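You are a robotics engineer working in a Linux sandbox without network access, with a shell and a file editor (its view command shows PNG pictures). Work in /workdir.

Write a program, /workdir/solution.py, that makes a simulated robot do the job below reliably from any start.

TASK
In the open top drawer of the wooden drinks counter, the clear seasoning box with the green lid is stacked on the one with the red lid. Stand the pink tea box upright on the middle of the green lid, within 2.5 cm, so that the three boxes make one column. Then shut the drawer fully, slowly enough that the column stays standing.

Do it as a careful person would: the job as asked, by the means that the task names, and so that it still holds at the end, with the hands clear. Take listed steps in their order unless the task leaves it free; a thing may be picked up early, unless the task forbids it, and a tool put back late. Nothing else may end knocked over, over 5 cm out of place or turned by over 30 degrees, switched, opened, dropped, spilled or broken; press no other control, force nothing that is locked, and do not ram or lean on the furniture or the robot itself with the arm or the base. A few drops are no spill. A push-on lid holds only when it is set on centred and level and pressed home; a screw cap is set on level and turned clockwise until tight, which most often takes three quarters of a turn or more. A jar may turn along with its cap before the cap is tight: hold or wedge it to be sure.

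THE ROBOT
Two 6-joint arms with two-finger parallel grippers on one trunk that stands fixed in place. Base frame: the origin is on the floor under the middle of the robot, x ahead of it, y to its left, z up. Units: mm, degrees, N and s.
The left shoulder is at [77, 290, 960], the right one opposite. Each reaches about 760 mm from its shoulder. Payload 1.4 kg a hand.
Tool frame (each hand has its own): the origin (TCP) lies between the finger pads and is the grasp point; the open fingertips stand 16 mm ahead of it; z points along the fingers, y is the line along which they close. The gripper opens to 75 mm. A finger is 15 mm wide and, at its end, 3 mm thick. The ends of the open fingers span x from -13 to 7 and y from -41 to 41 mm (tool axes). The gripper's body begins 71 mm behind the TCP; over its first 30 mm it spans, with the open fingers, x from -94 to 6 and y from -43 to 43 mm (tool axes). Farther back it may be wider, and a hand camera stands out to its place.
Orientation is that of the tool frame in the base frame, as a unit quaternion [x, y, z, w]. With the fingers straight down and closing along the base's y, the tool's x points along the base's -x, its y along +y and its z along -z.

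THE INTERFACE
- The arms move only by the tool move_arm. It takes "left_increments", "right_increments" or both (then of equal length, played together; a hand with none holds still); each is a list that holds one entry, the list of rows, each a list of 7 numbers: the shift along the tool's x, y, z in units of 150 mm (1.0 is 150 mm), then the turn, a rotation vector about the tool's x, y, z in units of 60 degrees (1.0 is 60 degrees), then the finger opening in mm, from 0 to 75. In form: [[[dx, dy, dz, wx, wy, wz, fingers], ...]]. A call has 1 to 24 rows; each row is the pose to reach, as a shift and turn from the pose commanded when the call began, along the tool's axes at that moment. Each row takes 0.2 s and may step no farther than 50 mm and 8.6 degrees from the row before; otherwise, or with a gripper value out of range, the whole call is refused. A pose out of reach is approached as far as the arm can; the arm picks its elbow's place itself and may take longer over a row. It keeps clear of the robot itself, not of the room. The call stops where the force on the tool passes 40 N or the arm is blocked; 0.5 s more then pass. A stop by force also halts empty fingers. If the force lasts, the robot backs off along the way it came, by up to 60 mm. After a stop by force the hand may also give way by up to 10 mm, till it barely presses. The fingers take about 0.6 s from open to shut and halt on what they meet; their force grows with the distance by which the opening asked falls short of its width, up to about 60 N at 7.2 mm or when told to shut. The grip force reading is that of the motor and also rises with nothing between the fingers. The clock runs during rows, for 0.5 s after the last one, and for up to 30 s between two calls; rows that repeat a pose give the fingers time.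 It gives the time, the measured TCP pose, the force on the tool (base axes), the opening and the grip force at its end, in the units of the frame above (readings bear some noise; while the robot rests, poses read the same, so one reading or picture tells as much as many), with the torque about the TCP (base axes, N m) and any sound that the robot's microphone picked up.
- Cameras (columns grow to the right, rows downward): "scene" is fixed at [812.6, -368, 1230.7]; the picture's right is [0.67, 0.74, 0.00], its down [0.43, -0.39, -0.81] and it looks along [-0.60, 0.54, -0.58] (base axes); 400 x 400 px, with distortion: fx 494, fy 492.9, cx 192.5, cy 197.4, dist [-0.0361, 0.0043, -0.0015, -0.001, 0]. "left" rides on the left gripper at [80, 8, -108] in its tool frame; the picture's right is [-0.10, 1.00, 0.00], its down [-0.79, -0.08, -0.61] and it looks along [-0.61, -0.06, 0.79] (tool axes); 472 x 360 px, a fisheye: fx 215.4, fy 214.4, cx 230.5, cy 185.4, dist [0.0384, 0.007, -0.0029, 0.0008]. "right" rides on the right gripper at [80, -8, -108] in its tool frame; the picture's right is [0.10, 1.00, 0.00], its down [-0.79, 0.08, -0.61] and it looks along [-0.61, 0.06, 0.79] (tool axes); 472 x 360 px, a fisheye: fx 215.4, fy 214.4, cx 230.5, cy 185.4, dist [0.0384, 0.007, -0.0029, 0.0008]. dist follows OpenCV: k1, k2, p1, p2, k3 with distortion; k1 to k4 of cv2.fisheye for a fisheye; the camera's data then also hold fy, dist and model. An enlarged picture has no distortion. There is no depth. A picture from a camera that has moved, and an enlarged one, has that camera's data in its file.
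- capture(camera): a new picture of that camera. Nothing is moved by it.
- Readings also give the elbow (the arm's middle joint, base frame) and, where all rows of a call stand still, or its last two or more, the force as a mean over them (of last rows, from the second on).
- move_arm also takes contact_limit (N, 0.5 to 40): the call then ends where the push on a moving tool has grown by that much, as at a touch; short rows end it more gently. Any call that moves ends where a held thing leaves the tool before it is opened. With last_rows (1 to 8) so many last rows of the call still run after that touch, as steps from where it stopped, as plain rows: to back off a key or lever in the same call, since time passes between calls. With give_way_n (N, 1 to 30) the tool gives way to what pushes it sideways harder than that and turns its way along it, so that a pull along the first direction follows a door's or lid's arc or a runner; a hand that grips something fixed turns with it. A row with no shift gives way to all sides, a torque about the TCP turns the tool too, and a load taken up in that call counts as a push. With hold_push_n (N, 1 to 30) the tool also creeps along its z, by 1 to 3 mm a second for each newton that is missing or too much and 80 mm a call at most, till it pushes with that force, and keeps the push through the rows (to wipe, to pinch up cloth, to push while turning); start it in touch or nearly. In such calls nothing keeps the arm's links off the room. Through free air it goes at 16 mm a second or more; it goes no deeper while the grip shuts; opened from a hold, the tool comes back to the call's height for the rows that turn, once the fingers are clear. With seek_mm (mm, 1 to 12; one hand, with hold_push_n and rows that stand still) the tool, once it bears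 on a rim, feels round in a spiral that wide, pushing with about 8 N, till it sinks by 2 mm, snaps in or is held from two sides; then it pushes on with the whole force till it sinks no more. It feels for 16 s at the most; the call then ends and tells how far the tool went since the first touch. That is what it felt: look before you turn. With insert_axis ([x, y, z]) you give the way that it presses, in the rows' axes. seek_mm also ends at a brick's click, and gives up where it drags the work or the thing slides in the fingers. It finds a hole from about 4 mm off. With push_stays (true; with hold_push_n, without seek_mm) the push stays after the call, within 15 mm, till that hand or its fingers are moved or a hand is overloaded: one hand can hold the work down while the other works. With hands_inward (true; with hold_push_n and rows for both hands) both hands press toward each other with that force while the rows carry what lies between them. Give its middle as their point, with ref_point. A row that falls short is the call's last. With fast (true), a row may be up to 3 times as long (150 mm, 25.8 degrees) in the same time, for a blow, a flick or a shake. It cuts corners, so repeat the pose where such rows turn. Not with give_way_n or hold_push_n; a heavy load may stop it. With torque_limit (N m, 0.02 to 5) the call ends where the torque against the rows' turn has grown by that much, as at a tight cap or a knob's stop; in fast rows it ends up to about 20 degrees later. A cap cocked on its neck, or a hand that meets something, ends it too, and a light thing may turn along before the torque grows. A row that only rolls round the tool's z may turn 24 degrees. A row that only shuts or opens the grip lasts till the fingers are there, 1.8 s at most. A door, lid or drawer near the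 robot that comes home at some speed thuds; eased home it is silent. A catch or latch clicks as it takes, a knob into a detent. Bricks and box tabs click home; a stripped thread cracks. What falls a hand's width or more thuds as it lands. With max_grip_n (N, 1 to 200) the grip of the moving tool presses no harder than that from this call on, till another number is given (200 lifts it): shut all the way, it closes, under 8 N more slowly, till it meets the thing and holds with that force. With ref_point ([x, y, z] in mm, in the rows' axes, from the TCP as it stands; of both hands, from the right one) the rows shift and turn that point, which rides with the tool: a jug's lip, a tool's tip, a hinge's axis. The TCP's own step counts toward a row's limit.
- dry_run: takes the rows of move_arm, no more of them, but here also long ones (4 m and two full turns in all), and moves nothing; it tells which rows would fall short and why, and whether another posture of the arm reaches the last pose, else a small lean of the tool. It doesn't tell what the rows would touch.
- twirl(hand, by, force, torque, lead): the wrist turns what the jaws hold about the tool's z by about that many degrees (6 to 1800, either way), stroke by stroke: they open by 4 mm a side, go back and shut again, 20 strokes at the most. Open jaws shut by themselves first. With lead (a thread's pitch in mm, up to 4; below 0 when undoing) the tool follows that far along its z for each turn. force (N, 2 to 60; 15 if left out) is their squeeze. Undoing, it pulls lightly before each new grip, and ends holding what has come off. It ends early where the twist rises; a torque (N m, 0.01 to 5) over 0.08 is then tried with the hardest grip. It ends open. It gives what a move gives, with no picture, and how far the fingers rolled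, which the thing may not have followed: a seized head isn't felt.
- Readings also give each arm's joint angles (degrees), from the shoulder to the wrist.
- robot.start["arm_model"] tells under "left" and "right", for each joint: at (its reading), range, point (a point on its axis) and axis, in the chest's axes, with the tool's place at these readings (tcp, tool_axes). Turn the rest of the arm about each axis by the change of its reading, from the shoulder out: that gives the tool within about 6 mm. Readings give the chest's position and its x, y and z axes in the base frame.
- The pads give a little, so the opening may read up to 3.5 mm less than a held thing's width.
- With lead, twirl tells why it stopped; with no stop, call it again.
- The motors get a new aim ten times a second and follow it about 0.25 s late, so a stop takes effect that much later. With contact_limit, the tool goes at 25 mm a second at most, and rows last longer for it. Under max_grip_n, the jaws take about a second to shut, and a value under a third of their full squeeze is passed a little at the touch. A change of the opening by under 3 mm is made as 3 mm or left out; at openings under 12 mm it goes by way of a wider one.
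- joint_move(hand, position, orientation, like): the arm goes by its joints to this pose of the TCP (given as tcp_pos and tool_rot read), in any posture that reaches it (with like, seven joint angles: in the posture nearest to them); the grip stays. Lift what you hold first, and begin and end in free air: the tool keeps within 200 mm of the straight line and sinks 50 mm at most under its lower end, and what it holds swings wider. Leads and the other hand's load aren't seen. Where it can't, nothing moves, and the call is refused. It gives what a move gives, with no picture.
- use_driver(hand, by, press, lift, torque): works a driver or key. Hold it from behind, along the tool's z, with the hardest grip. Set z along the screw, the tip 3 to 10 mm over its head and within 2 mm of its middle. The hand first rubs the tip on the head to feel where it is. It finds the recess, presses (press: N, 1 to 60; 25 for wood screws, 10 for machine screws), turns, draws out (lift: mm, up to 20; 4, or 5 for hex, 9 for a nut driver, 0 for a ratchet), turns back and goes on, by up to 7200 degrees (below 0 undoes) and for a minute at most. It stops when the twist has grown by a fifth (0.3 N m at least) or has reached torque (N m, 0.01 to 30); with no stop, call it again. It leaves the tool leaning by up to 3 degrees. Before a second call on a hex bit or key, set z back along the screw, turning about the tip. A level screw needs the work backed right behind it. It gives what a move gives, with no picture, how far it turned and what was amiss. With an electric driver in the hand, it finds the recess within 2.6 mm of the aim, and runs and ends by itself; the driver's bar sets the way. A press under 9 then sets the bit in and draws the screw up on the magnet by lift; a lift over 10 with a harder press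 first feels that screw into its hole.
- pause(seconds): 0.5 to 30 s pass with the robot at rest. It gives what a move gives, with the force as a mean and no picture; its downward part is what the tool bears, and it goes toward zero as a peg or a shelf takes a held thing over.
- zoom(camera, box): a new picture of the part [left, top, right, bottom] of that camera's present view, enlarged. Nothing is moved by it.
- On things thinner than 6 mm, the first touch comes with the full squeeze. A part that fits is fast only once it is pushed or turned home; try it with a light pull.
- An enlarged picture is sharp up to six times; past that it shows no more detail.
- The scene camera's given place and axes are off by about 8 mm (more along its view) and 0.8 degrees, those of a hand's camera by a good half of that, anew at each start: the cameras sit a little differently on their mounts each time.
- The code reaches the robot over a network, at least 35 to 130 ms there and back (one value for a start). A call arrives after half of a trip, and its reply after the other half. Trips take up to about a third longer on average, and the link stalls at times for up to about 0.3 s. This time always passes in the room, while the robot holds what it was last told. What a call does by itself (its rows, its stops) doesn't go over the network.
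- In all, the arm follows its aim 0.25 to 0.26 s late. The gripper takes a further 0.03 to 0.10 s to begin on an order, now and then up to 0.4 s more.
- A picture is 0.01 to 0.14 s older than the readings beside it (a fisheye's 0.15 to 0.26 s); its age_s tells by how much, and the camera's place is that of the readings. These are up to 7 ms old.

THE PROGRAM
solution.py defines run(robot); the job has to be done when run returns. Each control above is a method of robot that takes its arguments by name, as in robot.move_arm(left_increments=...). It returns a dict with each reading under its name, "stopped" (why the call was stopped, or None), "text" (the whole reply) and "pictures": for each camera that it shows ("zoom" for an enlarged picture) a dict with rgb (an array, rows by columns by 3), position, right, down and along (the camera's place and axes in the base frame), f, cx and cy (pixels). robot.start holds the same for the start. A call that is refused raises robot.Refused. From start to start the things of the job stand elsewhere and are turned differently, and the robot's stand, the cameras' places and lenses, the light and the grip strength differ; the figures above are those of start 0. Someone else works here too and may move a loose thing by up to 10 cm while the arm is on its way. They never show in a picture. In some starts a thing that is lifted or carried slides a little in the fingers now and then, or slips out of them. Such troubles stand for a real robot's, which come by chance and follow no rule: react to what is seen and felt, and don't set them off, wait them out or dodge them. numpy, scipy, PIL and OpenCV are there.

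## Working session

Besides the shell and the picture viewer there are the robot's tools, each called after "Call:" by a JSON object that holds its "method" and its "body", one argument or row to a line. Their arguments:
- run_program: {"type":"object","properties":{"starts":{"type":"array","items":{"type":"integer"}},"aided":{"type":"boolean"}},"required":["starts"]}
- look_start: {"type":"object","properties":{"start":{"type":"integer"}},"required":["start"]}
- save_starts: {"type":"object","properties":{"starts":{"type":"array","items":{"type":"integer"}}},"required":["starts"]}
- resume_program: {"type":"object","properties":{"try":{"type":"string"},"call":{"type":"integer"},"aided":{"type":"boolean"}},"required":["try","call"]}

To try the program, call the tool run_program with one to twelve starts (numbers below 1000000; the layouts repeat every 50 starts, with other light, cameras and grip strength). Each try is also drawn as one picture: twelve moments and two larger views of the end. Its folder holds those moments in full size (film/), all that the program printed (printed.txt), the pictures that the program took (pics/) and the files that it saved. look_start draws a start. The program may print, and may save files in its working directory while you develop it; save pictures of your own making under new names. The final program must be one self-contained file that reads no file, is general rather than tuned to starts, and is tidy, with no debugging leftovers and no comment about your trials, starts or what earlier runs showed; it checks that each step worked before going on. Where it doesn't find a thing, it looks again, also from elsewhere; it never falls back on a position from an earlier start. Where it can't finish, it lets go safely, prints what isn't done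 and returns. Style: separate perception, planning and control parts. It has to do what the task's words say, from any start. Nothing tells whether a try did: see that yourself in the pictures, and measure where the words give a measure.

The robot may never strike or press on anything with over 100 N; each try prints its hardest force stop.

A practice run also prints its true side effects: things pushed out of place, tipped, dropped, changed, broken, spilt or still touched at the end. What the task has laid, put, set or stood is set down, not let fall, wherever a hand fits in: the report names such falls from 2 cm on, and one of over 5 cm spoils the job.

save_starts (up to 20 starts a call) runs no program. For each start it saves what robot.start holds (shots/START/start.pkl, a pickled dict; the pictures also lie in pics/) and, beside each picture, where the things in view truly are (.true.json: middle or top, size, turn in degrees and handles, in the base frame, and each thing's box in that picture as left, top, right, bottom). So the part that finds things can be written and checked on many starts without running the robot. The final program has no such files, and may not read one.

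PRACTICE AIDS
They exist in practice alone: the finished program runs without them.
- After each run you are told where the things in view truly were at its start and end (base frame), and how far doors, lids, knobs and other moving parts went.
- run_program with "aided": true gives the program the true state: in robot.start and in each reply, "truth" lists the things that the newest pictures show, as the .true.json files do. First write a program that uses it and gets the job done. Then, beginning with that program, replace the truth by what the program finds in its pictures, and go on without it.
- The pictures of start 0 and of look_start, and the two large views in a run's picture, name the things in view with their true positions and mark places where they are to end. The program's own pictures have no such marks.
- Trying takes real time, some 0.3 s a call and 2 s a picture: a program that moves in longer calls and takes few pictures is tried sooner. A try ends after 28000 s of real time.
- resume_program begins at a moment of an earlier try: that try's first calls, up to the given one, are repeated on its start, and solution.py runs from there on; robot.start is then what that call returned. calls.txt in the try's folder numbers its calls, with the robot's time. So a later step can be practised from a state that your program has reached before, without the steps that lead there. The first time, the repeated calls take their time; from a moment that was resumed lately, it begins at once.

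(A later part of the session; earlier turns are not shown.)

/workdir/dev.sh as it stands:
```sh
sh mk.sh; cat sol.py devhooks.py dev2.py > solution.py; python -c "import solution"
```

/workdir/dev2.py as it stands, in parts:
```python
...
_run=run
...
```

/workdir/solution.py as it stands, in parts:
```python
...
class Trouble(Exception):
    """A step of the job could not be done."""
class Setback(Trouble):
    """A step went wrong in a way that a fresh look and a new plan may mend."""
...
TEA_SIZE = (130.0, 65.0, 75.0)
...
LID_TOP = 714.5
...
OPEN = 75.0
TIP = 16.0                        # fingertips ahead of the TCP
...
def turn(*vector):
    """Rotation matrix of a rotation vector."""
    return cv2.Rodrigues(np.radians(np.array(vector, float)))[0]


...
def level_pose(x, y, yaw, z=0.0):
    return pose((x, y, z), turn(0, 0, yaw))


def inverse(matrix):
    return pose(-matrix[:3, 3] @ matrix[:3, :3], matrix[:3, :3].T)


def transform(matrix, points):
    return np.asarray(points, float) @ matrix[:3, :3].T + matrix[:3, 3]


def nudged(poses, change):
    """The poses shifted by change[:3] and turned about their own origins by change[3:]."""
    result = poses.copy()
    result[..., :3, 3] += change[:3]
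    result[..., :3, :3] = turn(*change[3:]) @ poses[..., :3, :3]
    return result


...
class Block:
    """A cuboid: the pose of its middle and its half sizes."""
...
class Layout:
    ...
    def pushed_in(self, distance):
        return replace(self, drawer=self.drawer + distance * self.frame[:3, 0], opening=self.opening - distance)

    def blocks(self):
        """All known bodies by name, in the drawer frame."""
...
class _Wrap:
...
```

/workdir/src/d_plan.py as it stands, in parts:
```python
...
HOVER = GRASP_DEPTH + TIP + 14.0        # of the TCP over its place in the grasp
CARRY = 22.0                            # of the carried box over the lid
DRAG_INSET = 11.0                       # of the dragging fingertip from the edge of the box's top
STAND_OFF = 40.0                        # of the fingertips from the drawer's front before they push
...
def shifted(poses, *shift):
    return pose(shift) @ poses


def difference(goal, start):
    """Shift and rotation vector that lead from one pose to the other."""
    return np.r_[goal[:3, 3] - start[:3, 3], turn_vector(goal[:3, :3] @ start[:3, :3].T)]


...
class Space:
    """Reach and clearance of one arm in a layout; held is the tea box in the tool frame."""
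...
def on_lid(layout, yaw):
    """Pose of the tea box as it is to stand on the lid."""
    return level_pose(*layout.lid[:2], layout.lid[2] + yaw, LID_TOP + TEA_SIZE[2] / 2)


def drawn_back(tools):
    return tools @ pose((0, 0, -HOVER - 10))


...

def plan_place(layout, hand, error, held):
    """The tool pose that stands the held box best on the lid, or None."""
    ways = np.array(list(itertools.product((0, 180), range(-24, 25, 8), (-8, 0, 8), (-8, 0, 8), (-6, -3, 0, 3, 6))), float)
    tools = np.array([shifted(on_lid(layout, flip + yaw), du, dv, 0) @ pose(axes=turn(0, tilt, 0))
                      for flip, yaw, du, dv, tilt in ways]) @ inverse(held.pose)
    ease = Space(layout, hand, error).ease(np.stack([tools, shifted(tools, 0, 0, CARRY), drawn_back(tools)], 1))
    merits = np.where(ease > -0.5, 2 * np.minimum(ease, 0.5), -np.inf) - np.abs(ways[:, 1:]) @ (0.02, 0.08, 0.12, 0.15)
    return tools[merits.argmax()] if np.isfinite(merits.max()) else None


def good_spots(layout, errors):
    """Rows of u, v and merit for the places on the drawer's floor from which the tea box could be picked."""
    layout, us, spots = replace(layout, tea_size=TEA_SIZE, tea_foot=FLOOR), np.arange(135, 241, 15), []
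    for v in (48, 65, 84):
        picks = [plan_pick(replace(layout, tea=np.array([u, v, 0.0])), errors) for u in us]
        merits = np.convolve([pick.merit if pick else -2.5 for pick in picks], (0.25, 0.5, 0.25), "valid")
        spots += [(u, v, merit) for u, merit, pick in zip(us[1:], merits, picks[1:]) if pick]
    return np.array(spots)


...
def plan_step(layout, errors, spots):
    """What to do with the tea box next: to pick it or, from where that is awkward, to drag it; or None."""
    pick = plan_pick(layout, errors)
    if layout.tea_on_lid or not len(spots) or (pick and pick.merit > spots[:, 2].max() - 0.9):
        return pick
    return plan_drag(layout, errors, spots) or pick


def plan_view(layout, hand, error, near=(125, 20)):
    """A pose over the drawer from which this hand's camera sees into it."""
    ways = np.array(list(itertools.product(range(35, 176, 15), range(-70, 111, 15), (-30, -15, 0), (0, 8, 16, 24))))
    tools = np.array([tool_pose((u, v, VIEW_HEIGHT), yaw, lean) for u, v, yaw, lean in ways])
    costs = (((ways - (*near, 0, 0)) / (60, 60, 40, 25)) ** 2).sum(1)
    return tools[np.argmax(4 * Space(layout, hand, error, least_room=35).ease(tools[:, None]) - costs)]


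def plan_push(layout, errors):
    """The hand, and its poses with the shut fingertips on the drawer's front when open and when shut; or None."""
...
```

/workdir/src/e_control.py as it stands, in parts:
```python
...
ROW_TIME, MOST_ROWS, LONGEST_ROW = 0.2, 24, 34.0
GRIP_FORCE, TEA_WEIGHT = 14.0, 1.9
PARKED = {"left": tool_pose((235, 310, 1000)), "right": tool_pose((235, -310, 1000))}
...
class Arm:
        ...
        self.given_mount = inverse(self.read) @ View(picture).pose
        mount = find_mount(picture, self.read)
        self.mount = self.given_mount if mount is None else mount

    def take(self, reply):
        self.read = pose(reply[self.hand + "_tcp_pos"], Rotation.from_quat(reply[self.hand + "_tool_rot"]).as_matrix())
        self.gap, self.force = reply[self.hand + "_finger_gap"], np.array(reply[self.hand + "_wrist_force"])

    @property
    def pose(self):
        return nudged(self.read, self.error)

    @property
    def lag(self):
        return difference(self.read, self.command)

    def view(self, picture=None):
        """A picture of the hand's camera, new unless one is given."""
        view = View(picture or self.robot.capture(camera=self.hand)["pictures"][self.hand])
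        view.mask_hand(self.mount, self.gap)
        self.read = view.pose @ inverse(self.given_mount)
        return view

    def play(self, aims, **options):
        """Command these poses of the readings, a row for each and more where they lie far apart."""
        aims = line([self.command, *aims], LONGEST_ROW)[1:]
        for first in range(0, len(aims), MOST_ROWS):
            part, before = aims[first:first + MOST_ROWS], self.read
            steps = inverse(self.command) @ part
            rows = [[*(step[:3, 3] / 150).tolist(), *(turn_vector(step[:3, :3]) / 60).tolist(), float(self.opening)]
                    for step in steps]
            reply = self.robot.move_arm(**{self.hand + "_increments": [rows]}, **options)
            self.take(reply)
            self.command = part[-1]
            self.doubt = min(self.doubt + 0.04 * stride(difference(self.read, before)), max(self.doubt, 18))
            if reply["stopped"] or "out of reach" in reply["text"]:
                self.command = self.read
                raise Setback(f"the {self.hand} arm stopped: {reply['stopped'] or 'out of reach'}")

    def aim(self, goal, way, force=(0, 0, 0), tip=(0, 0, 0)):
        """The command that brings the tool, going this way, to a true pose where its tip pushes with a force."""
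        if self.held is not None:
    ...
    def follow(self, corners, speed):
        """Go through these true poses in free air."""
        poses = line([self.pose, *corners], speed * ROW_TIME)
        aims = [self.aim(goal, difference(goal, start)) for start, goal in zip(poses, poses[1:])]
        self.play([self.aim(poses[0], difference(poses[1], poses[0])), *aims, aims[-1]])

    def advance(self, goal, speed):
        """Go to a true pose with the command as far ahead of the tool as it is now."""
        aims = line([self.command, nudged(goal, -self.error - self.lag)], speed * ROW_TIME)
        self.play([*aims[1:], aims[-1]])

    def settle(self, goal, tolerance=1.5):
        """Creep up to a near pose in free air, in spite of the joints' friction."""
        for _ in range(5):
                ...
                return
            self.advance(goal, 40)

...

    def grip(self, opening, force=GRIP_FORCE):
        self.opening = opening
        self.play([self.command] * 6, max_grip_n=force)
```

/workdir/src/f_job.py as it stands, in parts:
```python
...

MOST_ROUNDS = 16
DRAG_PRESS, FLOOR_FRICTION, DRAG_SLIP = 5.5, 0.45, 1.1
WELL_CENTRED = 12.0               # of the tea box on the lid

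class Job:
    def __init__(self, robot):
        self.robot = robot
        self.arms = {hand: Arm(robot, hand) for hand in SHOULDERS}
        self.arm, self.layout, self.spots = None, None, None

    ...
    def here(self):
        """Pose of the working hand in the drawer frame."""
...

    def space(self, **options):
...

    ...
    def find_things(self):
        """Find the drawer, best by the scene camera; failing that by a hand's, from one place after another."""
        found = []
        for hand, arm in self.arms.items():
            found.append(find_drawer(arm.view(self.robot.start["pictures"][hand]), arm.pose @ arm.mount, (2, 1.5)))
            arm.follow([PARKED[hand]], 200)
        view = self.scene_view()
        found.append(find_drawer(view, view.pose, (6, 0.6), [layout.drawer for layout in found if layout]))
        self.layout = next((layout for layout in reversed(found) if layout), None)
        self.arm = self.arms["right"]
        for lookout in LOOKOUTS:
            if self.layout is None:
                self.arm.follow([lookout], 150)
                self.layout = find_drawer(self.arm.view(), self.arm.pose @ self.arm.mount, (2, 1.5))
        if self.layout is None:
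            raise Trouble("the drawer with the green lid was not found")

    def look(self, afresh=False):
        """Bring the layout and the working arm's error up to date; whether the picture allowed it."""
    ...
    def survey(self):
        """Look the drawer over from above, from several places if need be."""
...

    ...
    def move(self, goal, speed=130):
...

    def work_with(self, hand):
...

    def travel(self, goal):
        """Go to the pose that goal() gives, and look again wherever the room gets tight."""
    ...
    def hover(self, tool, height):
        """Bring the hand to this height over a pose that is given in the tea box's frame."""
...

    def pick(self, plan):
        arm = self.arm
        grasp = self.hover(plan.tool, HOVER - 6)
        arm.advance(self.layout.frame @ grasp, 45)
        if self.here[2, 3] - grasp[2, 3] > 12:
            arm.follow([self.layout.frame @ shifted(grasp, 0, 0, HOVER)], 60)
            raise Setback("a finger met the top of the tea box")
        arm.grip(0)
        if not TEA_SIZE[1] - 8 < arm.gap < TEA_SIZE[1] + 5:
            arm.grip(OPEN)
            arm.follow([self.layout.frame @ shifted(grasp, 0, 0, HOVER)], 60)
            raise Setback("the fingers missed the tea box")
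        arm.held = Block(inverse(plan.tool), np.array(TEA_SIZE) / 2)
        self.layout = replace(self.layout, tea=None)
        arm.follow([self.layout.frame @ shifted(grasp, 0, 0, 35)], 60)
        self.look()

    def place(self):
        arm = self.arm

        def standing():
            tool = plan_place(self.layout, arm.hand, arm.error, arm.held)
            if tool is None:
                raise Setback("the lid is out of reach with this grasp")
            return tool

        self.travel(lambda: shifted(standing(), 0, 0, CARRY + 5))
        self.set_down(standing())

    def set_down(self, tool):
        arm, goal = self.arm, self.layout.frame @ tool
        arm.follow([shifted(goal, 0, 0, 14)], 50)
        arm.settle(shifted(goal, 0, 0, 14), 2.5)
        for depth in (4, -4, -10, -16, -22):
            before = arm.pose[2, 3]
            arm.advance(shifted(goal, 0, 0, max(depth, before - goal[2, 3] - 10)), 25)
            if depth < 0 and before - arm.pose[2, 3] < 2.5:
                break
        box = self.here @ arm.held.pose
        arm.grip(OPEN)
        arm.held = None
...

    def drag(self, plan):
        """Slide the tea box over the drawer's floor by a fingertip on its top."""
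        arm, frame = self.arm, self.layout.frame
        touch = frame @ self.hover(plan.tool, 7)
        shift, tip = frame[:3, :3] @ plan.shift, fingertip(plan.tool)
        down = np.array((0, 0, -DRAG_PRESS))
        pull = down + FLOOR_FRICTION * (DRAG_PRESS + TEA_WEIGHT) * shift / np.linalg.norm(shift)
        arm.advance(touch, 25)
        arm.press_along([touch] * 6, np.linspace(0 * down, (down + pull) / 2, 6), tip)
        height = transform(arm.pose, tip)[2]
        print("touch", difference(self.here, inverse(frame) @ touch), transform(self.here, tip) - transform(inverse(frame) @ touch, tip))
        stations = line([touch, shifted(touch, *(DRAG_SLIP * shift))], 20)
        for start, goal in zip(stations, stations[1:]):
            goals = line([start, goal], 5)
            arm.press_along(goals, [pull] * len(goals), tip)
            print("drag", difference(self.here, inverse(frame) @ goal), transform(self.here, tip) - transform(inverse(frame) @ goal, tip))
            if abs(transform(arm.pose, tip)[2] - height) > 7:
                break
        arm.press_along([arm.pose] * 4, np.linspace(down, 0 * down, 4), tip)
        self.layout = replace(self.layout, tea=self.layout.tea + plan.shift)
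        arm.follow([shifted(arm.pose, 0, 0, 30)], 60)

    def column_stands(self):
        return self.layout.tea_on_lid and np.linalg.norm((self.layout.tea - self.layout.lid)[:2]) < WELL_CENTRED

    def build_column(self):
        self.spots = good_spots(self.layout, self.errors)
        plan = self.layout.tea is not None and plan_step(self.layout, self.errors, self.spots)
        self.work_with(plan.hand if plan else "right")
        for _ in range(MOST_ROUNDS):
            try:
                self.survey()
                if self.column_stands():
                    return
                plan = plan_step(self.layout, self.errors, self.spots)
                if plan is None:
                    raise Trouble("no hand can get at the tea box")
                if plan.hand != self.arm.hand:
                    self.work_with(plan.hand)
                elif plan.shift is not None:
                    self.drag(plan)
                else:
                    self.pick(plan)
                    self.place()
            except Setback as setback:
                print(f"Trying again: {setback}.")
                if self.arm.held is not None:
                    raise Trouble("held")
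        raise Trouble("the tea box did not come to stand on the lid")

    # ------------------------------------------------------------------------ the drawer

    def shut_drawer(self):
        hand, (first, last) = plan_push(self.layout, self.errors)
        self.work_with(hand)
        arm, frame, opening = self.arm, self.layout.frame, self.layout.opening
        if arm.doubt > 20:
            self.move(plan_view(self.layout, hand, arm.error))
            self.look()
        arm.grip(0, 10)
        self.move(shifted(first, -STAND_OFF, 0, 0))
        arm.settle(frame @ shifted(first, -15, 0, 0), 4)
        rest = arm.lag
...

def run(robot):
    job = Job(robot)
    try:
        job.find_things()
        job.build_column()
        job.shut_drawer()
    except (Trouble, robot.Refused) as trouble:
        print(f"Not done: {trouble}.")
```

```bash
cd /workdir && cat > show.sh <<'EOF'
# usage: show.sh run [grep pattern]
sed 's/np.float64//g; s/array//g; s/  */ /g; s/\[ /[/g; s/ \]/]/g' runs/$1/printed.txt | grep -E "${2:-.}" | cut -c1-${3:-260}
EOF
sh show.sh 010_start0 | sed -n 3,62p; echo; sh show.sh 010_start22 | sed -n 8,32p; grep -i -B1 -A3 "left the tool" runs/010_start22/calls.txt | head
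```

```text
FOUND Layout(drawer=([369. , -104.1, 45.]), opening=(299.60773178353145), lid=([132.4, -74. , 0.2]), tea=([211.7, 128.6, 1.1]), tea_size=(130.0, 65.0, 75.0), tea_foot=574.0) TRUE [380.4 -107.6]
PLAN right m1.2 z [5.3 2.9 -8.] x [-8.5 1.8 -5.] p [-2.5 -19.6 40.9] shift [-16.7 -44.6 0.] 0.6s
 #4 t19.7 right rows 17 d [-199. 300. 119.] at [432.8, -11.4, 884.6] F [-6.2, -5.5, -1.3] gap 75.0 0.1 
LOOK #5 ok d30 err [-11.3 6.5 -0.6 0. -1.8 -0.4] at [106.7 33. 884.4] lid [131.9 -75.5 -0.] op301 tea [211.5 128.6 -0.2] 574.0 TRUE (([211.6, 127.3, 611.]), 0, 0) pa0.82/475 le0.96/306 ri0.96/329 wo0.57/274 li1.00/219 te0.97/214 
PLAN right m1.3 z [5.3 2.9 -8.] x [-8.5 1.8 -5.] p [-2.5 -19.6 40.9] shift [-16.5 -44.6 0.] 0.5s
 #6 t24.0 right rows 13 d [-66.8 65.9 181.6] at [448.7, 95.9, 714.5] F [-4.7, -4.2, 1.6] gap 75.0 0.0 
LOOK #7 ok d11 err [-11.3 5.4 -0.1 -0.3 -1.3 -1.] at [193.4 97. 714.7] lid [132. -75.4 -0.] op300 tea [211.2 128. -0.6] 574.0 TRUE (([211.6, 127.3, 611.]), 0, 0) wo1.00/122 li1.00/71 te0.93/429 
 #8 t25.4 right rows 4 d [0.7 1.7 29.5] at [451.3, 113.0, 690.4] F [-5.5, -5.7, 3.4] gap 75.0 0.1 
LOOK #9 ok d4 err [-11.6 3.2 -1.1 0.1 -0.6 -1.1] at [205.8 105.8 689.9] lid [132. -75.4 -0.] op300 tea [211.3 128.1 -0.6] 574.0 TRUE (([211.6, 127.3, 611.]), 0, 0) wo0.00/5 te0.92/462 
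 #10 t26.9 right rows 4 d [8.7 -7.2 18.1] at [452.5, 117.8, 669.4] F [-2.6, -2.2, 2.4] gap 75.0 0.0 
LOOK #11 ok d4 err [-11.1 4.1 0.6 0.7 -0.5 -0.9] at [210.8 108.7 670.2] lid [132. -75.4 -0.] op300 tea [211.2 128.2 -0.8] 574.0 TRUE (([211.6, 127.3, 611.]), 0, 0) te0.90/543 
 #12 t28.1 right rows 3 d [7.3 -3.9 7.4] at [452.9, 116.9, 661.8] F [-1.2, -2.5, 1.6] gap 75.0 0.0 
 #13 t29.1 right rows 2 d [3.6 -0.1 1.5] at [451.0, 115.7, 657.8] F [1.9, -0.7, 2.3] gap 75.0 0.0 
 #14 t30.2 right rows 3 d [3.1 -1.6 5.] at [449.1, 115.6, 651.8] F [-3.5, -3.4, 1.9] gap 75.0 0.1 
 #15 t32.0 right rows 6 d [33.7 -27.5 4.9] at [453.4, 110.8, 650.0] F [-5.6, -3.5, 8.9] gap 75.0 0.1 
touch [-1.7 -5.7 -1.8 -0.9 0.8 -0.7] [-1.2 -5.8 -2.4]
 #16 t33.5 right rows 5 d [0.9 -26.3 -10.6] at [461.2, 100.3, 649.4] F [0.0, 4.7, 4.7] gap 75.0 0.1 
drag [2.5 -2.3 -2.4 -0.1 -0.2 -0.6] [2.9 -2.3 -2.5]
 #17 t35.1 right rows 5 d [2.1 -15.1 -6.4] at [471.2, 82.8, 649.5] F [3.4, 5.5, 3.4] gap 75.0 0.2 
drag [3.2 -5.3 -2.3 -0.3 -0.3 -0.8] [3.8 -5.4 -2.5]
 #18 t36.6 right rows 5 d [2.3 -15.2 -6.3] at [478.8, 68.7, 649.7] F [1.7, 6.0, 3.4] gap 75.0 0.4 
drag [4.7 -4.3 -2.1 -0.4 -0.4 -0.7] [5.2 -4.4 -2.3]
 #19 t38.0 right rows 4 d [-40.8 30.8 -7.4] at [477.9, 71.0, 651.4] F [-6.6, -3.4, 2.4] gap 75.0 0.1 
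 #20 t39.5 right rows 5 d [-17.8 14. -27.5] at [477.1, 70.9, 678.3] F [3.5, 3.1, -3.5] gap 75.0 0.1 
 #21 t43.0 right rows 12 d [-34.3 48.7 -215.4] at [434.7, -7.1, 884.4] F [2.4, 2.3, -1.1] gap 75.0 0.1 
LOOK #22 ok d16 err [-9.7 8.5 -1.3 0.1 -1.6 -0.3] at [113.4 34.8 883.3] lid [134. -75.6 0.1] op303 tea [203.1 86.1 0.6] 574.0 TRUE (([201. , 85.6, 611.]), 0, 0) pa0.96/112 le0.95/312 ri0.97/324 wo0.56/273 li1.00/222 te0.99/223 
PLAN right m0.8 z [4.5 0. -8.9] x [-8.9 0. -4.5] p [0. 0. 11.5] shift None 0.1s
 #23 t46.6 right rows 13 d [-62.1 50.3 200.6] at [461.0, 89.9, 703.5] F [-4.7, -4.8, 2.1] gap 75.0 0.1 
LOOK #24 ok d11 err [-10.6 6.9 0.1 -0.1 -1.4 -0.6] at [199.2 84.7 704.1] lid [134.2 -75.3 0.2] op302 tea [202.6 85.1 0.1] 574.0 TRUE (([201. , 85.6, 611.]), 0, 0) wo1.00/118 li1.00/106 te0.95/458 
 #25 t48.1 right rows 4 d [9.5 -2.4 21.5] at [462.4, 91.6, 681.2] F [-2.8, -2.4, 1.6] gap 75.0 0.0 
LOOK #26 ok d4 err [-10.7 6.1 0.7 0.1 -1.2 -1.] at [200.9 84.2 681.5] lid [134.3 -75.3 0.2] op302 tea [202.5 84.9 -0.2] 574.0 TRUE (([201. , 85.6, 611.]), 0, 0) wo0.92/88 li0.89/83 te0.94/499 
 #27 t49.3 right rows 3 d [2.4 0.5 8.4] at [466.7, 95.2, 676.0] F [-1.0, -2.6, 1.6] gap 75.0 0.0 
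 #28 t50.3 right rows 2 d [5.6 1.3 1.4] at [463.5, 93.3, 670.4] F [-0.6, -1.9, 0.4] gap 75.0 0.1 
 #29 t52.2 right rows 7 d [21.4 -0.3 43.1] at [458.8, 90.1, 621.5] F [-4.1, -5.0, 3.3] gap 75.0 0.1 
 #30 t54.8 right rows 6 d [0. 0. 0.] at [459.7, 90.8, 621.5] F [0.0, -1.1, 2.1] gap 63.9 14.3 {'max_grip_n': 14.0} 
 #31 t56.3 right rows 5 d [-35.5 -1.9 -43.5] at [459.7, 88.8, 650.1] F [-0.6, 0.3, -4.2] gap 63.9 13.3 
LOOK #32 FAIL d7 err [-10.7 6.1 0.7 0.1 -1.2 -1.] at [197. 84. 650.8] lid [134.3 -75.3 0.2] op302 tea None 574.0 TRUE (([199.6, 85.6, 639.]), 0, 1) li0.60/33 ('HELD', ([1.4, 0.3, 13.9]), 'box', ([201.9, 84.3, 637.7]), ([0.2, 1.2, -1.]))
 #33 t61.6 right rows 18 d [3.2 -143.5 -151.5] at [513.4, -60.5, 787.5] F [2.6, 1.9, -2.4] gap 63.9 13.5 
LOOK #34 ok d15 err [-10.5 8.8 0.2 -0.5 -1.4 -0.6] at [131. -57.8 788.] lid [134.3 -75.2 0.1] op302 tea None 574.0 TRUE (([131.7, -57.3, 777.]), 1, 1) le1.00/201 ri1.00/330 wo1.00/177 li1.00/65 ('HELD', ([0.6, 0.3, 13.7]), 'box', ([136.3, -57.5, 775.3]), ([-0.
 #35 t63.2 right rows 3 d [5.2 -20. -3.] at [522.2, -78.1, 787.7] F [-1.2, -0.9, -2.3] gap 63.9 13.9 
LOOK #36 ok d4 err [-12.8 8.2 1.6 -0.7 -1.3 -0.9] at [123.1 -75. 789.3] lid [134.3 -75.2 0.1] op302 tea None 574.0 TRUE (([125.3, -76.4, 778.]), 0, 1) pa1.00/32 le1.00/187 ri1.00/344 wo1.00/175 ('HELD', ([0.8, -0. , 13.4]), 'box', ([128.2, -75. , 776.9]), ([-0
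 #37 t65.3 right rows 4 d [7.9 0.7 18.9] at [525.2, -74.7, 776.6] F [-1.6, -0.1, -0.8] gap 63.9 13.9 
 #38 t66.6 right rows 4 d [3.8 -0.8 9.2] at [525.4, -74.5, 765.8] F [-0.4, 0.4, -2.1] gap 63.9 14.2 
 #39 t67.8 right rows 3 d [2.7 -0.7 6.6] at [526.8, -74.3, 764.9] F [-1.5, 1.1, 1.5] gap 63.9 13.1 
 #40 t70.8 right rows 6 d [0. 0. 0.] at [526.3, -74.3, 765.0] F [1.1, 0.8, -0.3] gap 75.0 0.1 {'max_grip_n': 14.0} 
 #41 t72.9 right rows 8 d [5.2 4.9 -74.6] at [506.0, -96.2, 823.1] F [5.5, 2.4, -0.6] gap 75.0 0.0 
 #42 t75.2 right rows 7 d [-35.1 99.8 -37.8] at [443.1, -18.5, 884.3] F [-5.8, -3.9, -0.9] gap 75.0 0.0 
LOOK #43 ok d11 err [-10.1 8.1 -0.9 0.1 -1.7 -0.2] at [111. 20.8 883.9] lid [134.4 -75.6 0.4] op303 tea [135.6 -78. 1.4] 714.5 TRUE (([131.7, -77.1, 755.]), 1, 0) pa0.96/126 le0.94/310 ri1.00/336 wo0.56/269 li1.00/72 te0.92/326 
PLAN plan_push ('right', [(([9.4, 0. , -3.4]), ([-15. , -90. , 750.5])), (([9.7, -2.6, -0.]), ([287.4, -85.9, 745.]))])
 #44 t83.6 right rows 6 d [0. 0. 0.] at [443.7, -18.2, 884.1] F [-3.6, -2.7, -1.0] gap 0.0 0.2 {'max_grip_n': 10} 
 #45 t88.4 right rows 20 d [183.4 -111.5 106.2] at [407.1, -214.2, 750.7] F [0.1, 0.5, 2.8] gap 0.0 0.1 
 #46 t89.8 right rows 4 d [1.9 8.6 20.6] at [419.1, -198.6, 752.1] F [-1.5, -1.2, 4.0] gap 0.0 0.0 
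 #47 t91.5 right rows 6 d [-0.5 13.3 37.7] at [441.6, -178.3, 750.6] F [-5.0, -8.7, 5.9] gap 0.0 0.0 
push 12.6 lag [-6. -7.8 -0.3 0.8 0.9 0.2] off [0.7 -0.9 -0.5 1.2 0.4 -0.3] F [-9.7 -2.6 5.9]
 #48 t93.3 right rows 6 d [2.3 13.3 37.7] at [469.0, -150.3, 749.7] F [-7.4, -8.5, 5.8] gap 0.2 0.4 
push 51.9 lag [-5.7 -9.3 -1. 0.8 1.1 0.] off [0.7 -1. -0.7 0. 0.2 -0.2] F [-11.2 -0.8 5.8]
 #49 t95.0 right rows 6 d [3.5 12.2 38.1] at [496.9, -122.3, 748.7] F [-7.5, -8.1, 4.6] gap 0.0 0.0 
push 91.6 lag [-4.9 -10.9 -2. 0.1 1. 0.2] off [1. -1.4 -1. -0.7 -0.1 0.1] F [-11. -0.4 4.6]
 #50 t96.8 right rows 6 d [5.3 10.6 38.5] at [524.6, -93.8, 747.4] F [-6.4, -7.6, 4.9] gap 0.0 0.1 
push 131.5 lag [-4. -12.5 -3.6 0.1 0.7 -0.3] off [1. -1.5 -1.6 0. -0.3 -0.4] F [-9.9 -0.8 4.9]

 #6 t26.5 left rows 12 d [-34.4 9.9 196.1] at [441.6, 52.0, 691.2] F [0.6, -0.1, 2.1] gap 74.9 0.1 
LOOK #7 ok d11 err [5.2 -1.5 -5.6 2.9 0.8 -1.3] at [160.1 20.8 685.6] lid [132.2 -75.6 -0.1] op301 tea [175.4 5. -0.3] 574.0 TRUE (([174.8, 4.2, 611.]), 0, 0) wo1.00/74 li1.00/342 te0.75/466 
 #8 t28.0 left rows 4 d [-3.5 6.4 16.9] at [442.1, 55.0, 672.9] F [-0.5, -0.5, 2.5] gap 74.9 0.2 
LOOK #9 ok d4 err [5.6 -1.4 -4.4 3.3 1.2 -1.6] at [163.2 22.6 668.5] lid [132.1 -75.8 -0.2] op301 tea [175.5 5.7 0.1] 574.0 TRUE (([174.8, 4.2, 611.]), 0, 0) wo1.00/36 li1.00/327 te0.85/506 
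 #10 t29.3 left rows 3 d [0.4 6.1 8.6] at [441.1, 57.1, 663.5] F [0.6, -0.2, 1.5] gap 74.9 0.1 
 #11 t30.3 left rows 2 d [1.5 0.7 0.7] at [440.4, 55.9, 663.0] F [-0.1, 0.8, 2.5] gap 74.9 0.1 
 #12 t31.5 left rows 3 d [-0.1 3.4 6.6] at [436.8, 56.8, 655.0] F [-3.4, 1.2, 4.1] gap 74.9 0.0 
 #13 t33.3 left rows 6 d [6.3 45.1 8.3] at [435.9, 59.9, 652.9] F [0.1, 0.3, 7.1] gap 74.9 0.7 
touch [-0.3 5.4 -2.7 1.5 0.1 0.1] [-0.2 5.4 -3.8]
 #14 t34.9 left rows 5 d [6.6 27.7 -4.8] at [427.8, 64.1, 651.3] F [3.5, -2.3, 4.7] gap 74.9 0.5 
drag [0.6 -2. -4.3 0.3 -0.2 -0.] [0.6 -2. -4.5]
 #15 t36.5 left rows 5 d [3.4 15. -4.6] at [412.9, 73.2, 651.4] F [3.3, -3.2, 3.2] gap 74.9 0.1 
drag [0. -1.2 -4.2 0.1 0. -0.] [-0. -1.2 -4.3]
 #16 t38.0 left rows 5 d [3.4 15. -4.6] at [396.6, 81.8, 651.5] F [3.0, -1.6, 4.3] gap 74.9 0.4 
drag [-1.9 0.3 -4.1 0.4 0. -0.2] [-2. 0.3 -4.4]
 #17 t39.4 left rows 4 d [-9.2 -57.9 -14.3] at [399.4, 80.2, 654.5] F [-0.1, 0.0, -1.0] gap 74.9 0.1 
 #18 t41.0 left rows 5 d [0.4 -16.2 -32.1] at [397.6, 79.8, 682.9] F [2.0, -0.8, -2.9] gap 74.9 0.0 
 #19 t44.2 left rows 11 d [33.5 -125.8 -160.9] at [414.5, 25.7, 890.5] F [-7.8, 5.6, -1.7] gap 74.9 0.1 
LOOK #20 ok d16 err [4.8 0.8 -4.4 2.4 0.7 -1.4] at [124.1 23.2 886.1] lid [132.3 -75.6 0.1] op301 tea [163.9 39.4 -8.3] 574.0 TRUE (([164.2, 40.3, 611.]), -8, 0) pa1.00/98 le0.98/365 ri0.88/337 wo0.59/266 li1.00/223 te0.96/221 
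PLAN right m0.8 z [2.6 0. -9.7] x [-9.7 0. -2.6] p [0. 0. 11.5] shift None 0.1s
 #21 t49.2 left rows 20 d [-70.9 326.1 -137.5] at [230.3, 311.7, 1005.7] F [1.9, -0.7, 0.8] gap 74.9 0.2 
 #22 t53.6 right rows 17 d [-175.2 326.9 121.6] at [409.5, 13.0, 886.6] F [-5.6, -5.9, -1.2] gap 74.9 0.0 
LOOK #23 ok d30 err [2.8 0.4 -0.6 0.3 -2.5 -0.] at [109.6 17.8 886.2] lid [132.1 -75.6 -0.1] op302 tea [164.7 39.9 -8.2] 574.0 TRUE (([164.2, 40.3, 611.]), -8, 0) pa0.87/457 le0.96/336 ri0.99/333 wo0.59/288 li1.00/223 te0.97/235 
PLAN right m0.8 z [3.1 0. -9.5] x [-9.5 0. -3.1] p [8. 0. 11.5] shift None 0.1s
 #24 t57.4 right rows 12 d [-36.8 18.9 188.4] at [439.7, 69.7, 703.8] F [-4.2, -5.6, 1.6] gap 74.9 0.1 
```

```bash
cd /workdir && python - <<'EOF'
s=open('src/e_control.py').read()
s=s.replace('''            if reply["stopped"] or "out of reach" in reply["text"]:
                self.command = self.read
                raise Setback(f"the {self.hand} arm stopped: {reply['stopped'] or 'out of reach'}")
''','''            if reply["stopped"] or "out of reach" in reply["text"]:
                self.command = self.read
                raise Setback(reply["stopped"] or "a pose was out of reach")
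            if self.held is not None and not self.grips_tea:
                raise Setback("the tea box has left the fingers")
''')
s=s.replace('''    def view(self, picture=None):''','''    @property
    def grips_tea(self):
        return self.opening == 0 and -8 < self.gap - TEA_SIZE[1] < 5

    def view(self, picture=None):''')
s=s.replace('''    def grip(self, opening, force=GRIP_FORCE):
        self.opening = opening
        self.play([self.command] * 6, max_grip_n=force)
''','''    def lower(self, goal):
        """Lower the held box toward a true pose until something bears it; whether something did."""
        self.follow([shifted(goal, 0, 0, 14)], 50)
        self.settle(shifted(goal, 0, 0, 14), 2.5)
        for _ in range(8):
            height = self.pose[2, 3] - goal[2, 3]
            self.advance(shifted(goal, 0, 0, height - 8), 25)
            if self.pose[2, 3] - goal[2, 3] > height - 2.5:
                return True
        return False

    def grip(self, opening):
        self.opening, self.held = opening, None
        self.play([self.command] * 6, max_grip_n=GRIP_FORCE)
''')
open('src/e_control.py','w').write(s)

s=open('src/d_plan.py').read()
s=s.replace("CARRY = 22.0 ","CARRY = 32.0 ")
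a=s.index('def plan_place');b=s.index('def good_spots')
s=s[:a]+'''def plan_place(layout, hand, error, held, box):
    """The tool pose that best stands the held box at this pose, or turned by half a turn; or None."""
    ways = np.array(list(itertools.product((0, 180), range(-24, 25, 8), (-8, 0, 8), (-8, 0, 8), range(-12, 13, 3))), float)
    tools = np.array([box @ level_pose(du, dv, flip + yaw) @ pose(axes=turn(0, tilt, 0))
                      for flip, yaw, du, dv, tilt in ways]) @ inverse(held.pose)
    ease = Space(layout, hand, error).ease(np.stack([tools, shifted(tools, 0, 0, CARRY), drawn_back(tools)], 1))
    merits = np.where(ease > -0.5, 2 * np.minimum(ease, 0.5), -np.inf) - np.abs(ways[:, 1:]) @ (0.02, 0.08, 0.12, 0.15)
    merits -= ways[:, 0] / 100
    return tools[merits.argmax()] if np.isfinite(merits.max()) else None


'''+s[b:]
open('src/d_plan.py','w').write(s)

s=open('src/f_job.py').read()
a=s.index('    def pick(self');b=s.index('    def drag(self')
s=s[:a]+'''    def pick(self, plan):
        """Grasp the tea box and lift it clear of what it stood on."""
        arm = self.arm
        grasp = self.layout.frame @ self.hover(plan.tool, HOVER - 6)
        arm.advance(grasp, 45)
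        if arm.pose[2, 3] - grasp[2, 3] < 12:
            arm.grip(0)
        if not arm.grips_tea:
            arm.grip(OPEN)
            arm.follow([shifted(grasp, 0, 0, HOVER)], 60)
            raise Setback("the fingers did not get hold of the tea box")
        box = self.layout.blocks()["tea"]
        arm.held, self.taken_from = Block(inverse(plan.tool), box.half), box.pose
        self.layout = replace(self.layout, tea=None)
        arm.follow([shifted(grasp, 0, 0, 35)], 60)
        self.look()

    def placing(self, box):
        tool = plan_place(self.layout, self.arm.hand, self.arm.error, self.arm.held, box)
        if tool is None:
            raise Setback("the place for the tea box is out of reach with this grasp")
        return tool

    def carry_to_lid(self, plan):
        """Raise the held box beside the stack, take it across and stand it on the lid."""
        def target():
            return on_lid(self.layout, plan.yaw_on_lid)

        aside = self.here[1, 3] - self.layout.lid[1]
        beside = shifted(self.placing(target()), 0, aside, CARRY)
        if abs(aside) > 60 and self.space().ease(beside[None, None])[0] >= 0:
            self.travel(lambda: beside)
        self.set_down(target, LID_TOP)

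    def set_down(self, target, foot):
        """Stand the held box at the pose that target() gives, let go of it and draw the hand back."""
        arm = self.arm
        self.travel(lambda: shifted(self.placing(target()), 0, 0, CARRY))
        if not arm.lower(self.layout.frame @ self.placing(target())):
            raise Setback("nothing bore the tea box where it was to stand")
        box = self.here @ arm.held.pose
        arm.grip(OPEN)
        self.layout = replace(self.layout, tea=np.r_[box[:2, 3], np.degrees(np.arctan2(box[1, 0], box[0, 0]))],
                              tea_foot=foot)
        arm.follow([drawn_back(arm.pose)], 60)

    def free_hand(self):
        """After a setback, put back the tea box if it is still held, and open the fingers."""
        arm = self.arm
        if arm.held is not None:
            arm.take(self.robot.pause(seconds=1.0))
        if arm.held is not None and arm.grips_tea:
            self.look()
            self.set_down(lambda: self.taken_from, self.layout.tea_foot)
        elif arm.opening != OPEN:
            arm.grip(OPEN)

'''+s[b:]
a=s.index('    def column_stands');
s=s[:a]+'''    def column_stands(self):
        return self.layout.tea_on_lid and np.linalg.norm((self.layout.tea - self.layout.lid)[:2]) < WELL_CENTRED

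    def build_column(self):
        spots = good_spots(self.layout, self.errors)
        plan = self.layout.tea is not None and plan_step(self.layout, self.errors, spots)
        self.work_with(plan.hand if plan else "right")
        for _ in range(MOST_ROUNDS):
            try:
                self.free_hand()
                self.survey()
                if self.column_stands():
                    return
                if self.layout.tea_size != TEA_SIZE:
                    raise Trouble("the tea box has fallen over")
                plan = plan_step(self.layout, self.errors, spots)
                if plan is None:
                    raise Trouble("no hand can get at the tea box")
                if plan.hand != self.arm.hand:
                    self.work_with(plan.hand)
                elif plan.shift is not None:
                    self.drag(plan)
                else:
                    self.pick(plan)
                    self.carry_to_lid(plan)
            except Setback as setback:
                print(f"Trying again: {setback}.")
        raise Trouble("the tea box did not come to stand on the lid")

    # ------------------------------------------------------------------------ the drawer

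    def shut_drawer(self):
        """Push the drawer's front with the shut fingers, creeping at the end, until it bears against its stop."""
        plan = plan_push(self.layout, self.errors)
        if plan is None:
            raise Trouble("no hand can push the drawer all the way")
        hand, (first, last) = plan
        self.work_with(hand)
        arm, frame, opening = self.arm, self.layout.frame, self.layout.opening
        if arm.doubt > 20:
            self.move(plan_view(self.layout, hand, arm.error))
            self.look()

        def at(depth):
            part = np.clip(depth / opening, 0, 1)
            return frame @ shifted(nudged(first, part * difference(last, first)), depth - part * opening, 0, 0)

        def depth():
            return transform(inverse(frame) @ arm.pose, (0, 0, TIP))[0]

        arm.grip(0)
        self.move(shifted(first, -STAND_OFF, 0, 0))
        arm.settle(at(-15), 4)
        for _ in range(50):
            before = depth()
            step = min(40, opening - 14 - before) if before < opening - 20 else 5
            arm.advance(at(before + step), 45 if step > 5 else 3)
            print("push", round(depth(), 1), "off", difference(arm.pose, at(depth())), "F", arm.force @ frame[:3, :3])
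            if depth() - before < 1.5 and -arm.force @ frame[:3, 0] > HOME_PUSH:
                break
        reached = depth()
        self.layout = self.layout.pushed_in(min(reached, opening))
        arm.follow([at(reached - 80)], 80)
        if reached < opening - 15:
            raise Trouble(f"the drawer stopped {opening - reached:.0f} mm short of shut")

    def withdraw(self):
        """Let go of whatever is held, and take the working hand out of the way."""
        self.free_hand()
        self.move(inverse(self.layout.frame) @ PARKED[self.arm.hand], 170)


def run(robot):
    job = Job(robot)
    try:
        job.find_things()
        job.build_column()
        job.shut_drawer()
    except (Trouble, robot.Refused) as trouble:
        print(f"Not done: {trouble}.")
    job.withdraw()
'''
s=s.replace("self.arm, self.layout, self.spots = None, None, None","self.arm, self.layout, self.taken_from = self.arms[\"right\"], None, None")
s=s.replace('''        self.arm = self.arms["right"]
        for lookout''','''        for lookout''')
s=s.replace("MOST_ROUNDS = 16\n","MOST_ROUNDS = 16\nHOME_PUSH = 24.0\n")
open('src/f_job.py','w').write(s)
s=open('dev2.py').read()
s=s.replace('''def run(robot):
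    robot=_Wrap(robot)
    try:_run(robot)
    finally:
        _pk.dump(_LOG,open('log.pkl','wb'));print('END')''','''def run(robot):
    import sys,traceback
    robot=_Wrap(robot);out=sys.stdout;sys.stdout=open('dev.txt','w')
    try:_run(robot)
    except Exception:traceback.print_exc(file=sys.stdout);print('Not done: CRASH')
    finally:
        _pk.dump(_LOG,open('log.pkl','wb'));sys.stdout.close();sys.stdout=out
        print(''.join(l[:110]+'\\n' for l in open('dev.txt').read().split('\\n') if l.startswith(('Not done','Trying')))[-500:])''')
open('dev2.py','w').write(s)
EOF
sed -i 's/printed.txt/dev.txt/' show.sh; sh dev.sh; sed -i 's/^GRIP_FORCE, TEA_WEIGHT = 14.0/GRIP_FORCE, TEA_WEIGHT = 35.0/' solution.py
```

```text
(no output)
```

Call:
{"method": "run_program", "body": {
  "starts": [22],
  "aided": true
}}

```text
start 22: the program ran to its end; ended at 163 s after 80 calls; force stops 0; side effects: tea box broken; picture: runs/011_start22/film.png
truly, at the start (base frame, mm): lotus tea box middle [465.0, 54.0, 611.0], turned -135.0 degrees; lid of the sugar box middle [491.0, -32.0, 714.0], turned to -0.0 degrees (shut 0.0, open 110.0); top drawer of the drinks counter middle [479.0, 62.0, 647.0], slid to 300.0 (shut 0.0, open 391.0); bowl of soybeans middle [424.0, 396.0, 868.0], turned 135.0 degrees; dessert bowl middle [614.0, 332.0, 866.0], turned 135.0 degrees; juice jug middle [291.0, 489.0, 898.0], turned -135.0 degrees; sugar box middle [488.0, -35.0, 678.0], turned 135.0 degrees; lid of the salt box middle [491.0, -32.0, 642.0], turned to -0.0 degrees (shut 0.0, open 110.0); dessert bowl middle [710.0, 236.0, 866.0], turned 135.0 degrees; salt box middle [488.0, -35.0, 606.0], turned 135.0 degrees; dessert spoon middle [537.0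, 199.0, 575.0], turned 135.0 degrees; dessert spoon middle [570.0, 236.0, 575.0], turned 135.0 degrees; takeaway cup middle [757.0, 49.0, 890.0], turned 135.0 degrees; dessert spoon middle [607.0, 269.0, 575.0], turned 135.0 degrees; dessert spoon middle [591.0, 81.0, 575.0], turned 135.0 degrees
truly, at the end (base frame, mm): lotus tea box middle [413.0, 121.0, 611.0], turned -136.0 degrees; lid of the sugar box middle [491.0, -32.0, 714.0], turned to -0.0 degrees (shut 0.0, open 110.0); top drawer of the drinks counter middle [479.0, 62.0, 647.0], slid to 300.0 (shut 0.0, open 391.0); juice jug middle [291.0, 489.0, 898.0], turned -135.0 degrees; bowl of soybeans middle [424.0, 396.0, 868.0], turned 135.0 degrees; dessert bowl middle [614.0, 332.0, 866.0], turned 135.0 degrees
truly, parts that move: lid of the sugar box turns from 0 (shut) to 110 (open) degrees: -0 at the start, -0 to -0 on the way, -0 at the end; top drawer of the drinks counter slides from 0 (shut) to 391 (open) mm: 300 at the start, 300 to 300 on the way, 300 at the end; lid of the salt box turns from 0 (shut) to 110 (open) degrees: -0 at the start, -0 to -0 on the way, -0 at the end; second door of the drinks counter turns from 0 (shut) to 110 (open) degrees: 0 at the start, 0 to 0 on the way, 0 at the end; motor switch of the cane press turns from -12 (shut) to 12 (open) degrees: -12 at the start, -12 to -12 on the way, -12 at the end
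moved.
Trying again: the tea box has been moved.
Trying again: the fingers did not get hold of the tea box.
Trying again: the tea box has been moved.
Trying again: the tea box has been moved.
Trying again: the tea box has been moved.
Trying again: the tea box has been moved.
Trying again: the tea box has been moved.
Trying again: the tea box has been moved.
Trying again: the tea box has been moved.
Trying again: the tea box has been moved.
Not done: the tea box did not come to stand on the lid.
```

```bash
cd /workdir && sh show.sh 011_start22 'HELD|grip_n|stopp|Trying|push|heard|PLAN' 330
```

```text
PLAN left m1.2 z [2.8 -3.3 -9.] x [-9.6 -0.9 -2.6] p [-10.7 19.7 40.9] shift [20. 34.6 0.] 0.7s
PLAN left m1.3 z [0. -3.4 -9.4] x [-10. 0. 0.] p [-13. 19.2 39.7] shift [-10. 43.7 0.] 0.7s
Trying again: the tea box has been moved.
PLAN right m0.5 z [4.5 0. -8.9] x [-8.9 0. -4.5] p [0. 0. 11.5] shift None 0.1s
PLAN right m0.5 z [4.5 0. -8.9] x [-8.9 0. -4.5] p [0. 0. 11.5] shift None 0.1s
 #22 t52.1 right rows 6 d [0. 0. 0.] at [421.8, 132.8, 621.5] F [-5.2, -9.0, 5.0] gap 57.6 28.7 {'max_grip_n': 35.0} ['heard: crack']
Trying again: the tea box has left the fingers.
 #25 t57.2 right rows 6 d [0. 0. 0.] at [412.4, 122.3, 642.0] F [-1.6, -2.0, 0.6] gap 74.9 0.0 {'max_grip_n': 35.0} ["right hand out of reach, approached as far as the arm can: row 1 (row 1: the arm can't take that pose from this posture; short by 0.0 mm and 4.0 degrees)"]
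Trying again: a pose was out of reach.
Trying again: a pose was out of reach.
PLAN right m0.6 z [4.5 0. -8.9] x [-8.9 0. -4.5] p [0. 0. 11.5] shift None 0.1s
Trying again: the tea box has been moved.
PLAN right m0.5 z [4.5 0. -8.9] x [-8.9 0. -4.5] p [-8. 0. 11.5] shift None 0.1s
Trying again: the tea box has been moved.
PLAN right m0.6 z [4.5 0. -8.9] x [-8.9 0. -4.5] p [0. 0. 11.5] shift None 0.1s
 #45 t91.4 right rows 6 d [0. 0. 0.] at [412.3, 116.3, 623.0] F [-1.3, -0.9, 2.6] gap 55.4 30.2 {'max_grip_n': 35.0} 
 #46 t93.3 right rows 6 d [0. 0. 0.] at [412.2, 116.3, 622.9] F [-1.3, -2.2, 1.7] gap 74.5 0.1 {'max_grip_n': 35.0} 
Trying again: the fingers did not get hold of the tea box.
PLAN right m0.8 z [4.1 0. -9.1] x [-9.1 0. -4.1] p [0. 0. 11.5] shift None 0.1s
Trying again: the tea box has been moved.
PLAN right m0.8 z [4.1 0. -9.1] x [-9.1 0. -4.1] p [0. 0. 11.5] shift None 0.1s
Trying again: the tea box has been moved.
PLAN right m0.8 z [4.1 0. -9.1] x [-9.1 0. -4.1] p [0. 0. 11.5] shift None 0.1s
Trying again: the tea box has been moved.
PLAN right m0.8 z [4.1 0. -9.1] x [-9.1 0. -4.1] p [0. 0. 11.5] shift None 0.1s
Trying again: the tea box has been moved.
PLAN right m0.8 z [3.6 0. -9.3] x [-9.3 0. -3.6] p [0. 0. 11.5] shift None 0.1s
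Trying again: the tea box has been moved.
PLAN right m0.8 z [4.1 0. -9.1] x [-9.1 0. -4.1] p [0. 0. 11.5] shift None 0.1s
Trying again: the tea box has been moved.
PLAN right m0.8 z [4.1 0. -9.1] x [-9.1 0. -4.1] p [0. 0. 11.5] shift None 0.1s
Trying again: the tea box has been moved.
PLAN right m0.8 z [3.6 0. -9.3] x [-9.3 0. -3.6] p [0. 0. 11.5] shift None 0.1s
Trying again: the tea box has been moved.
```

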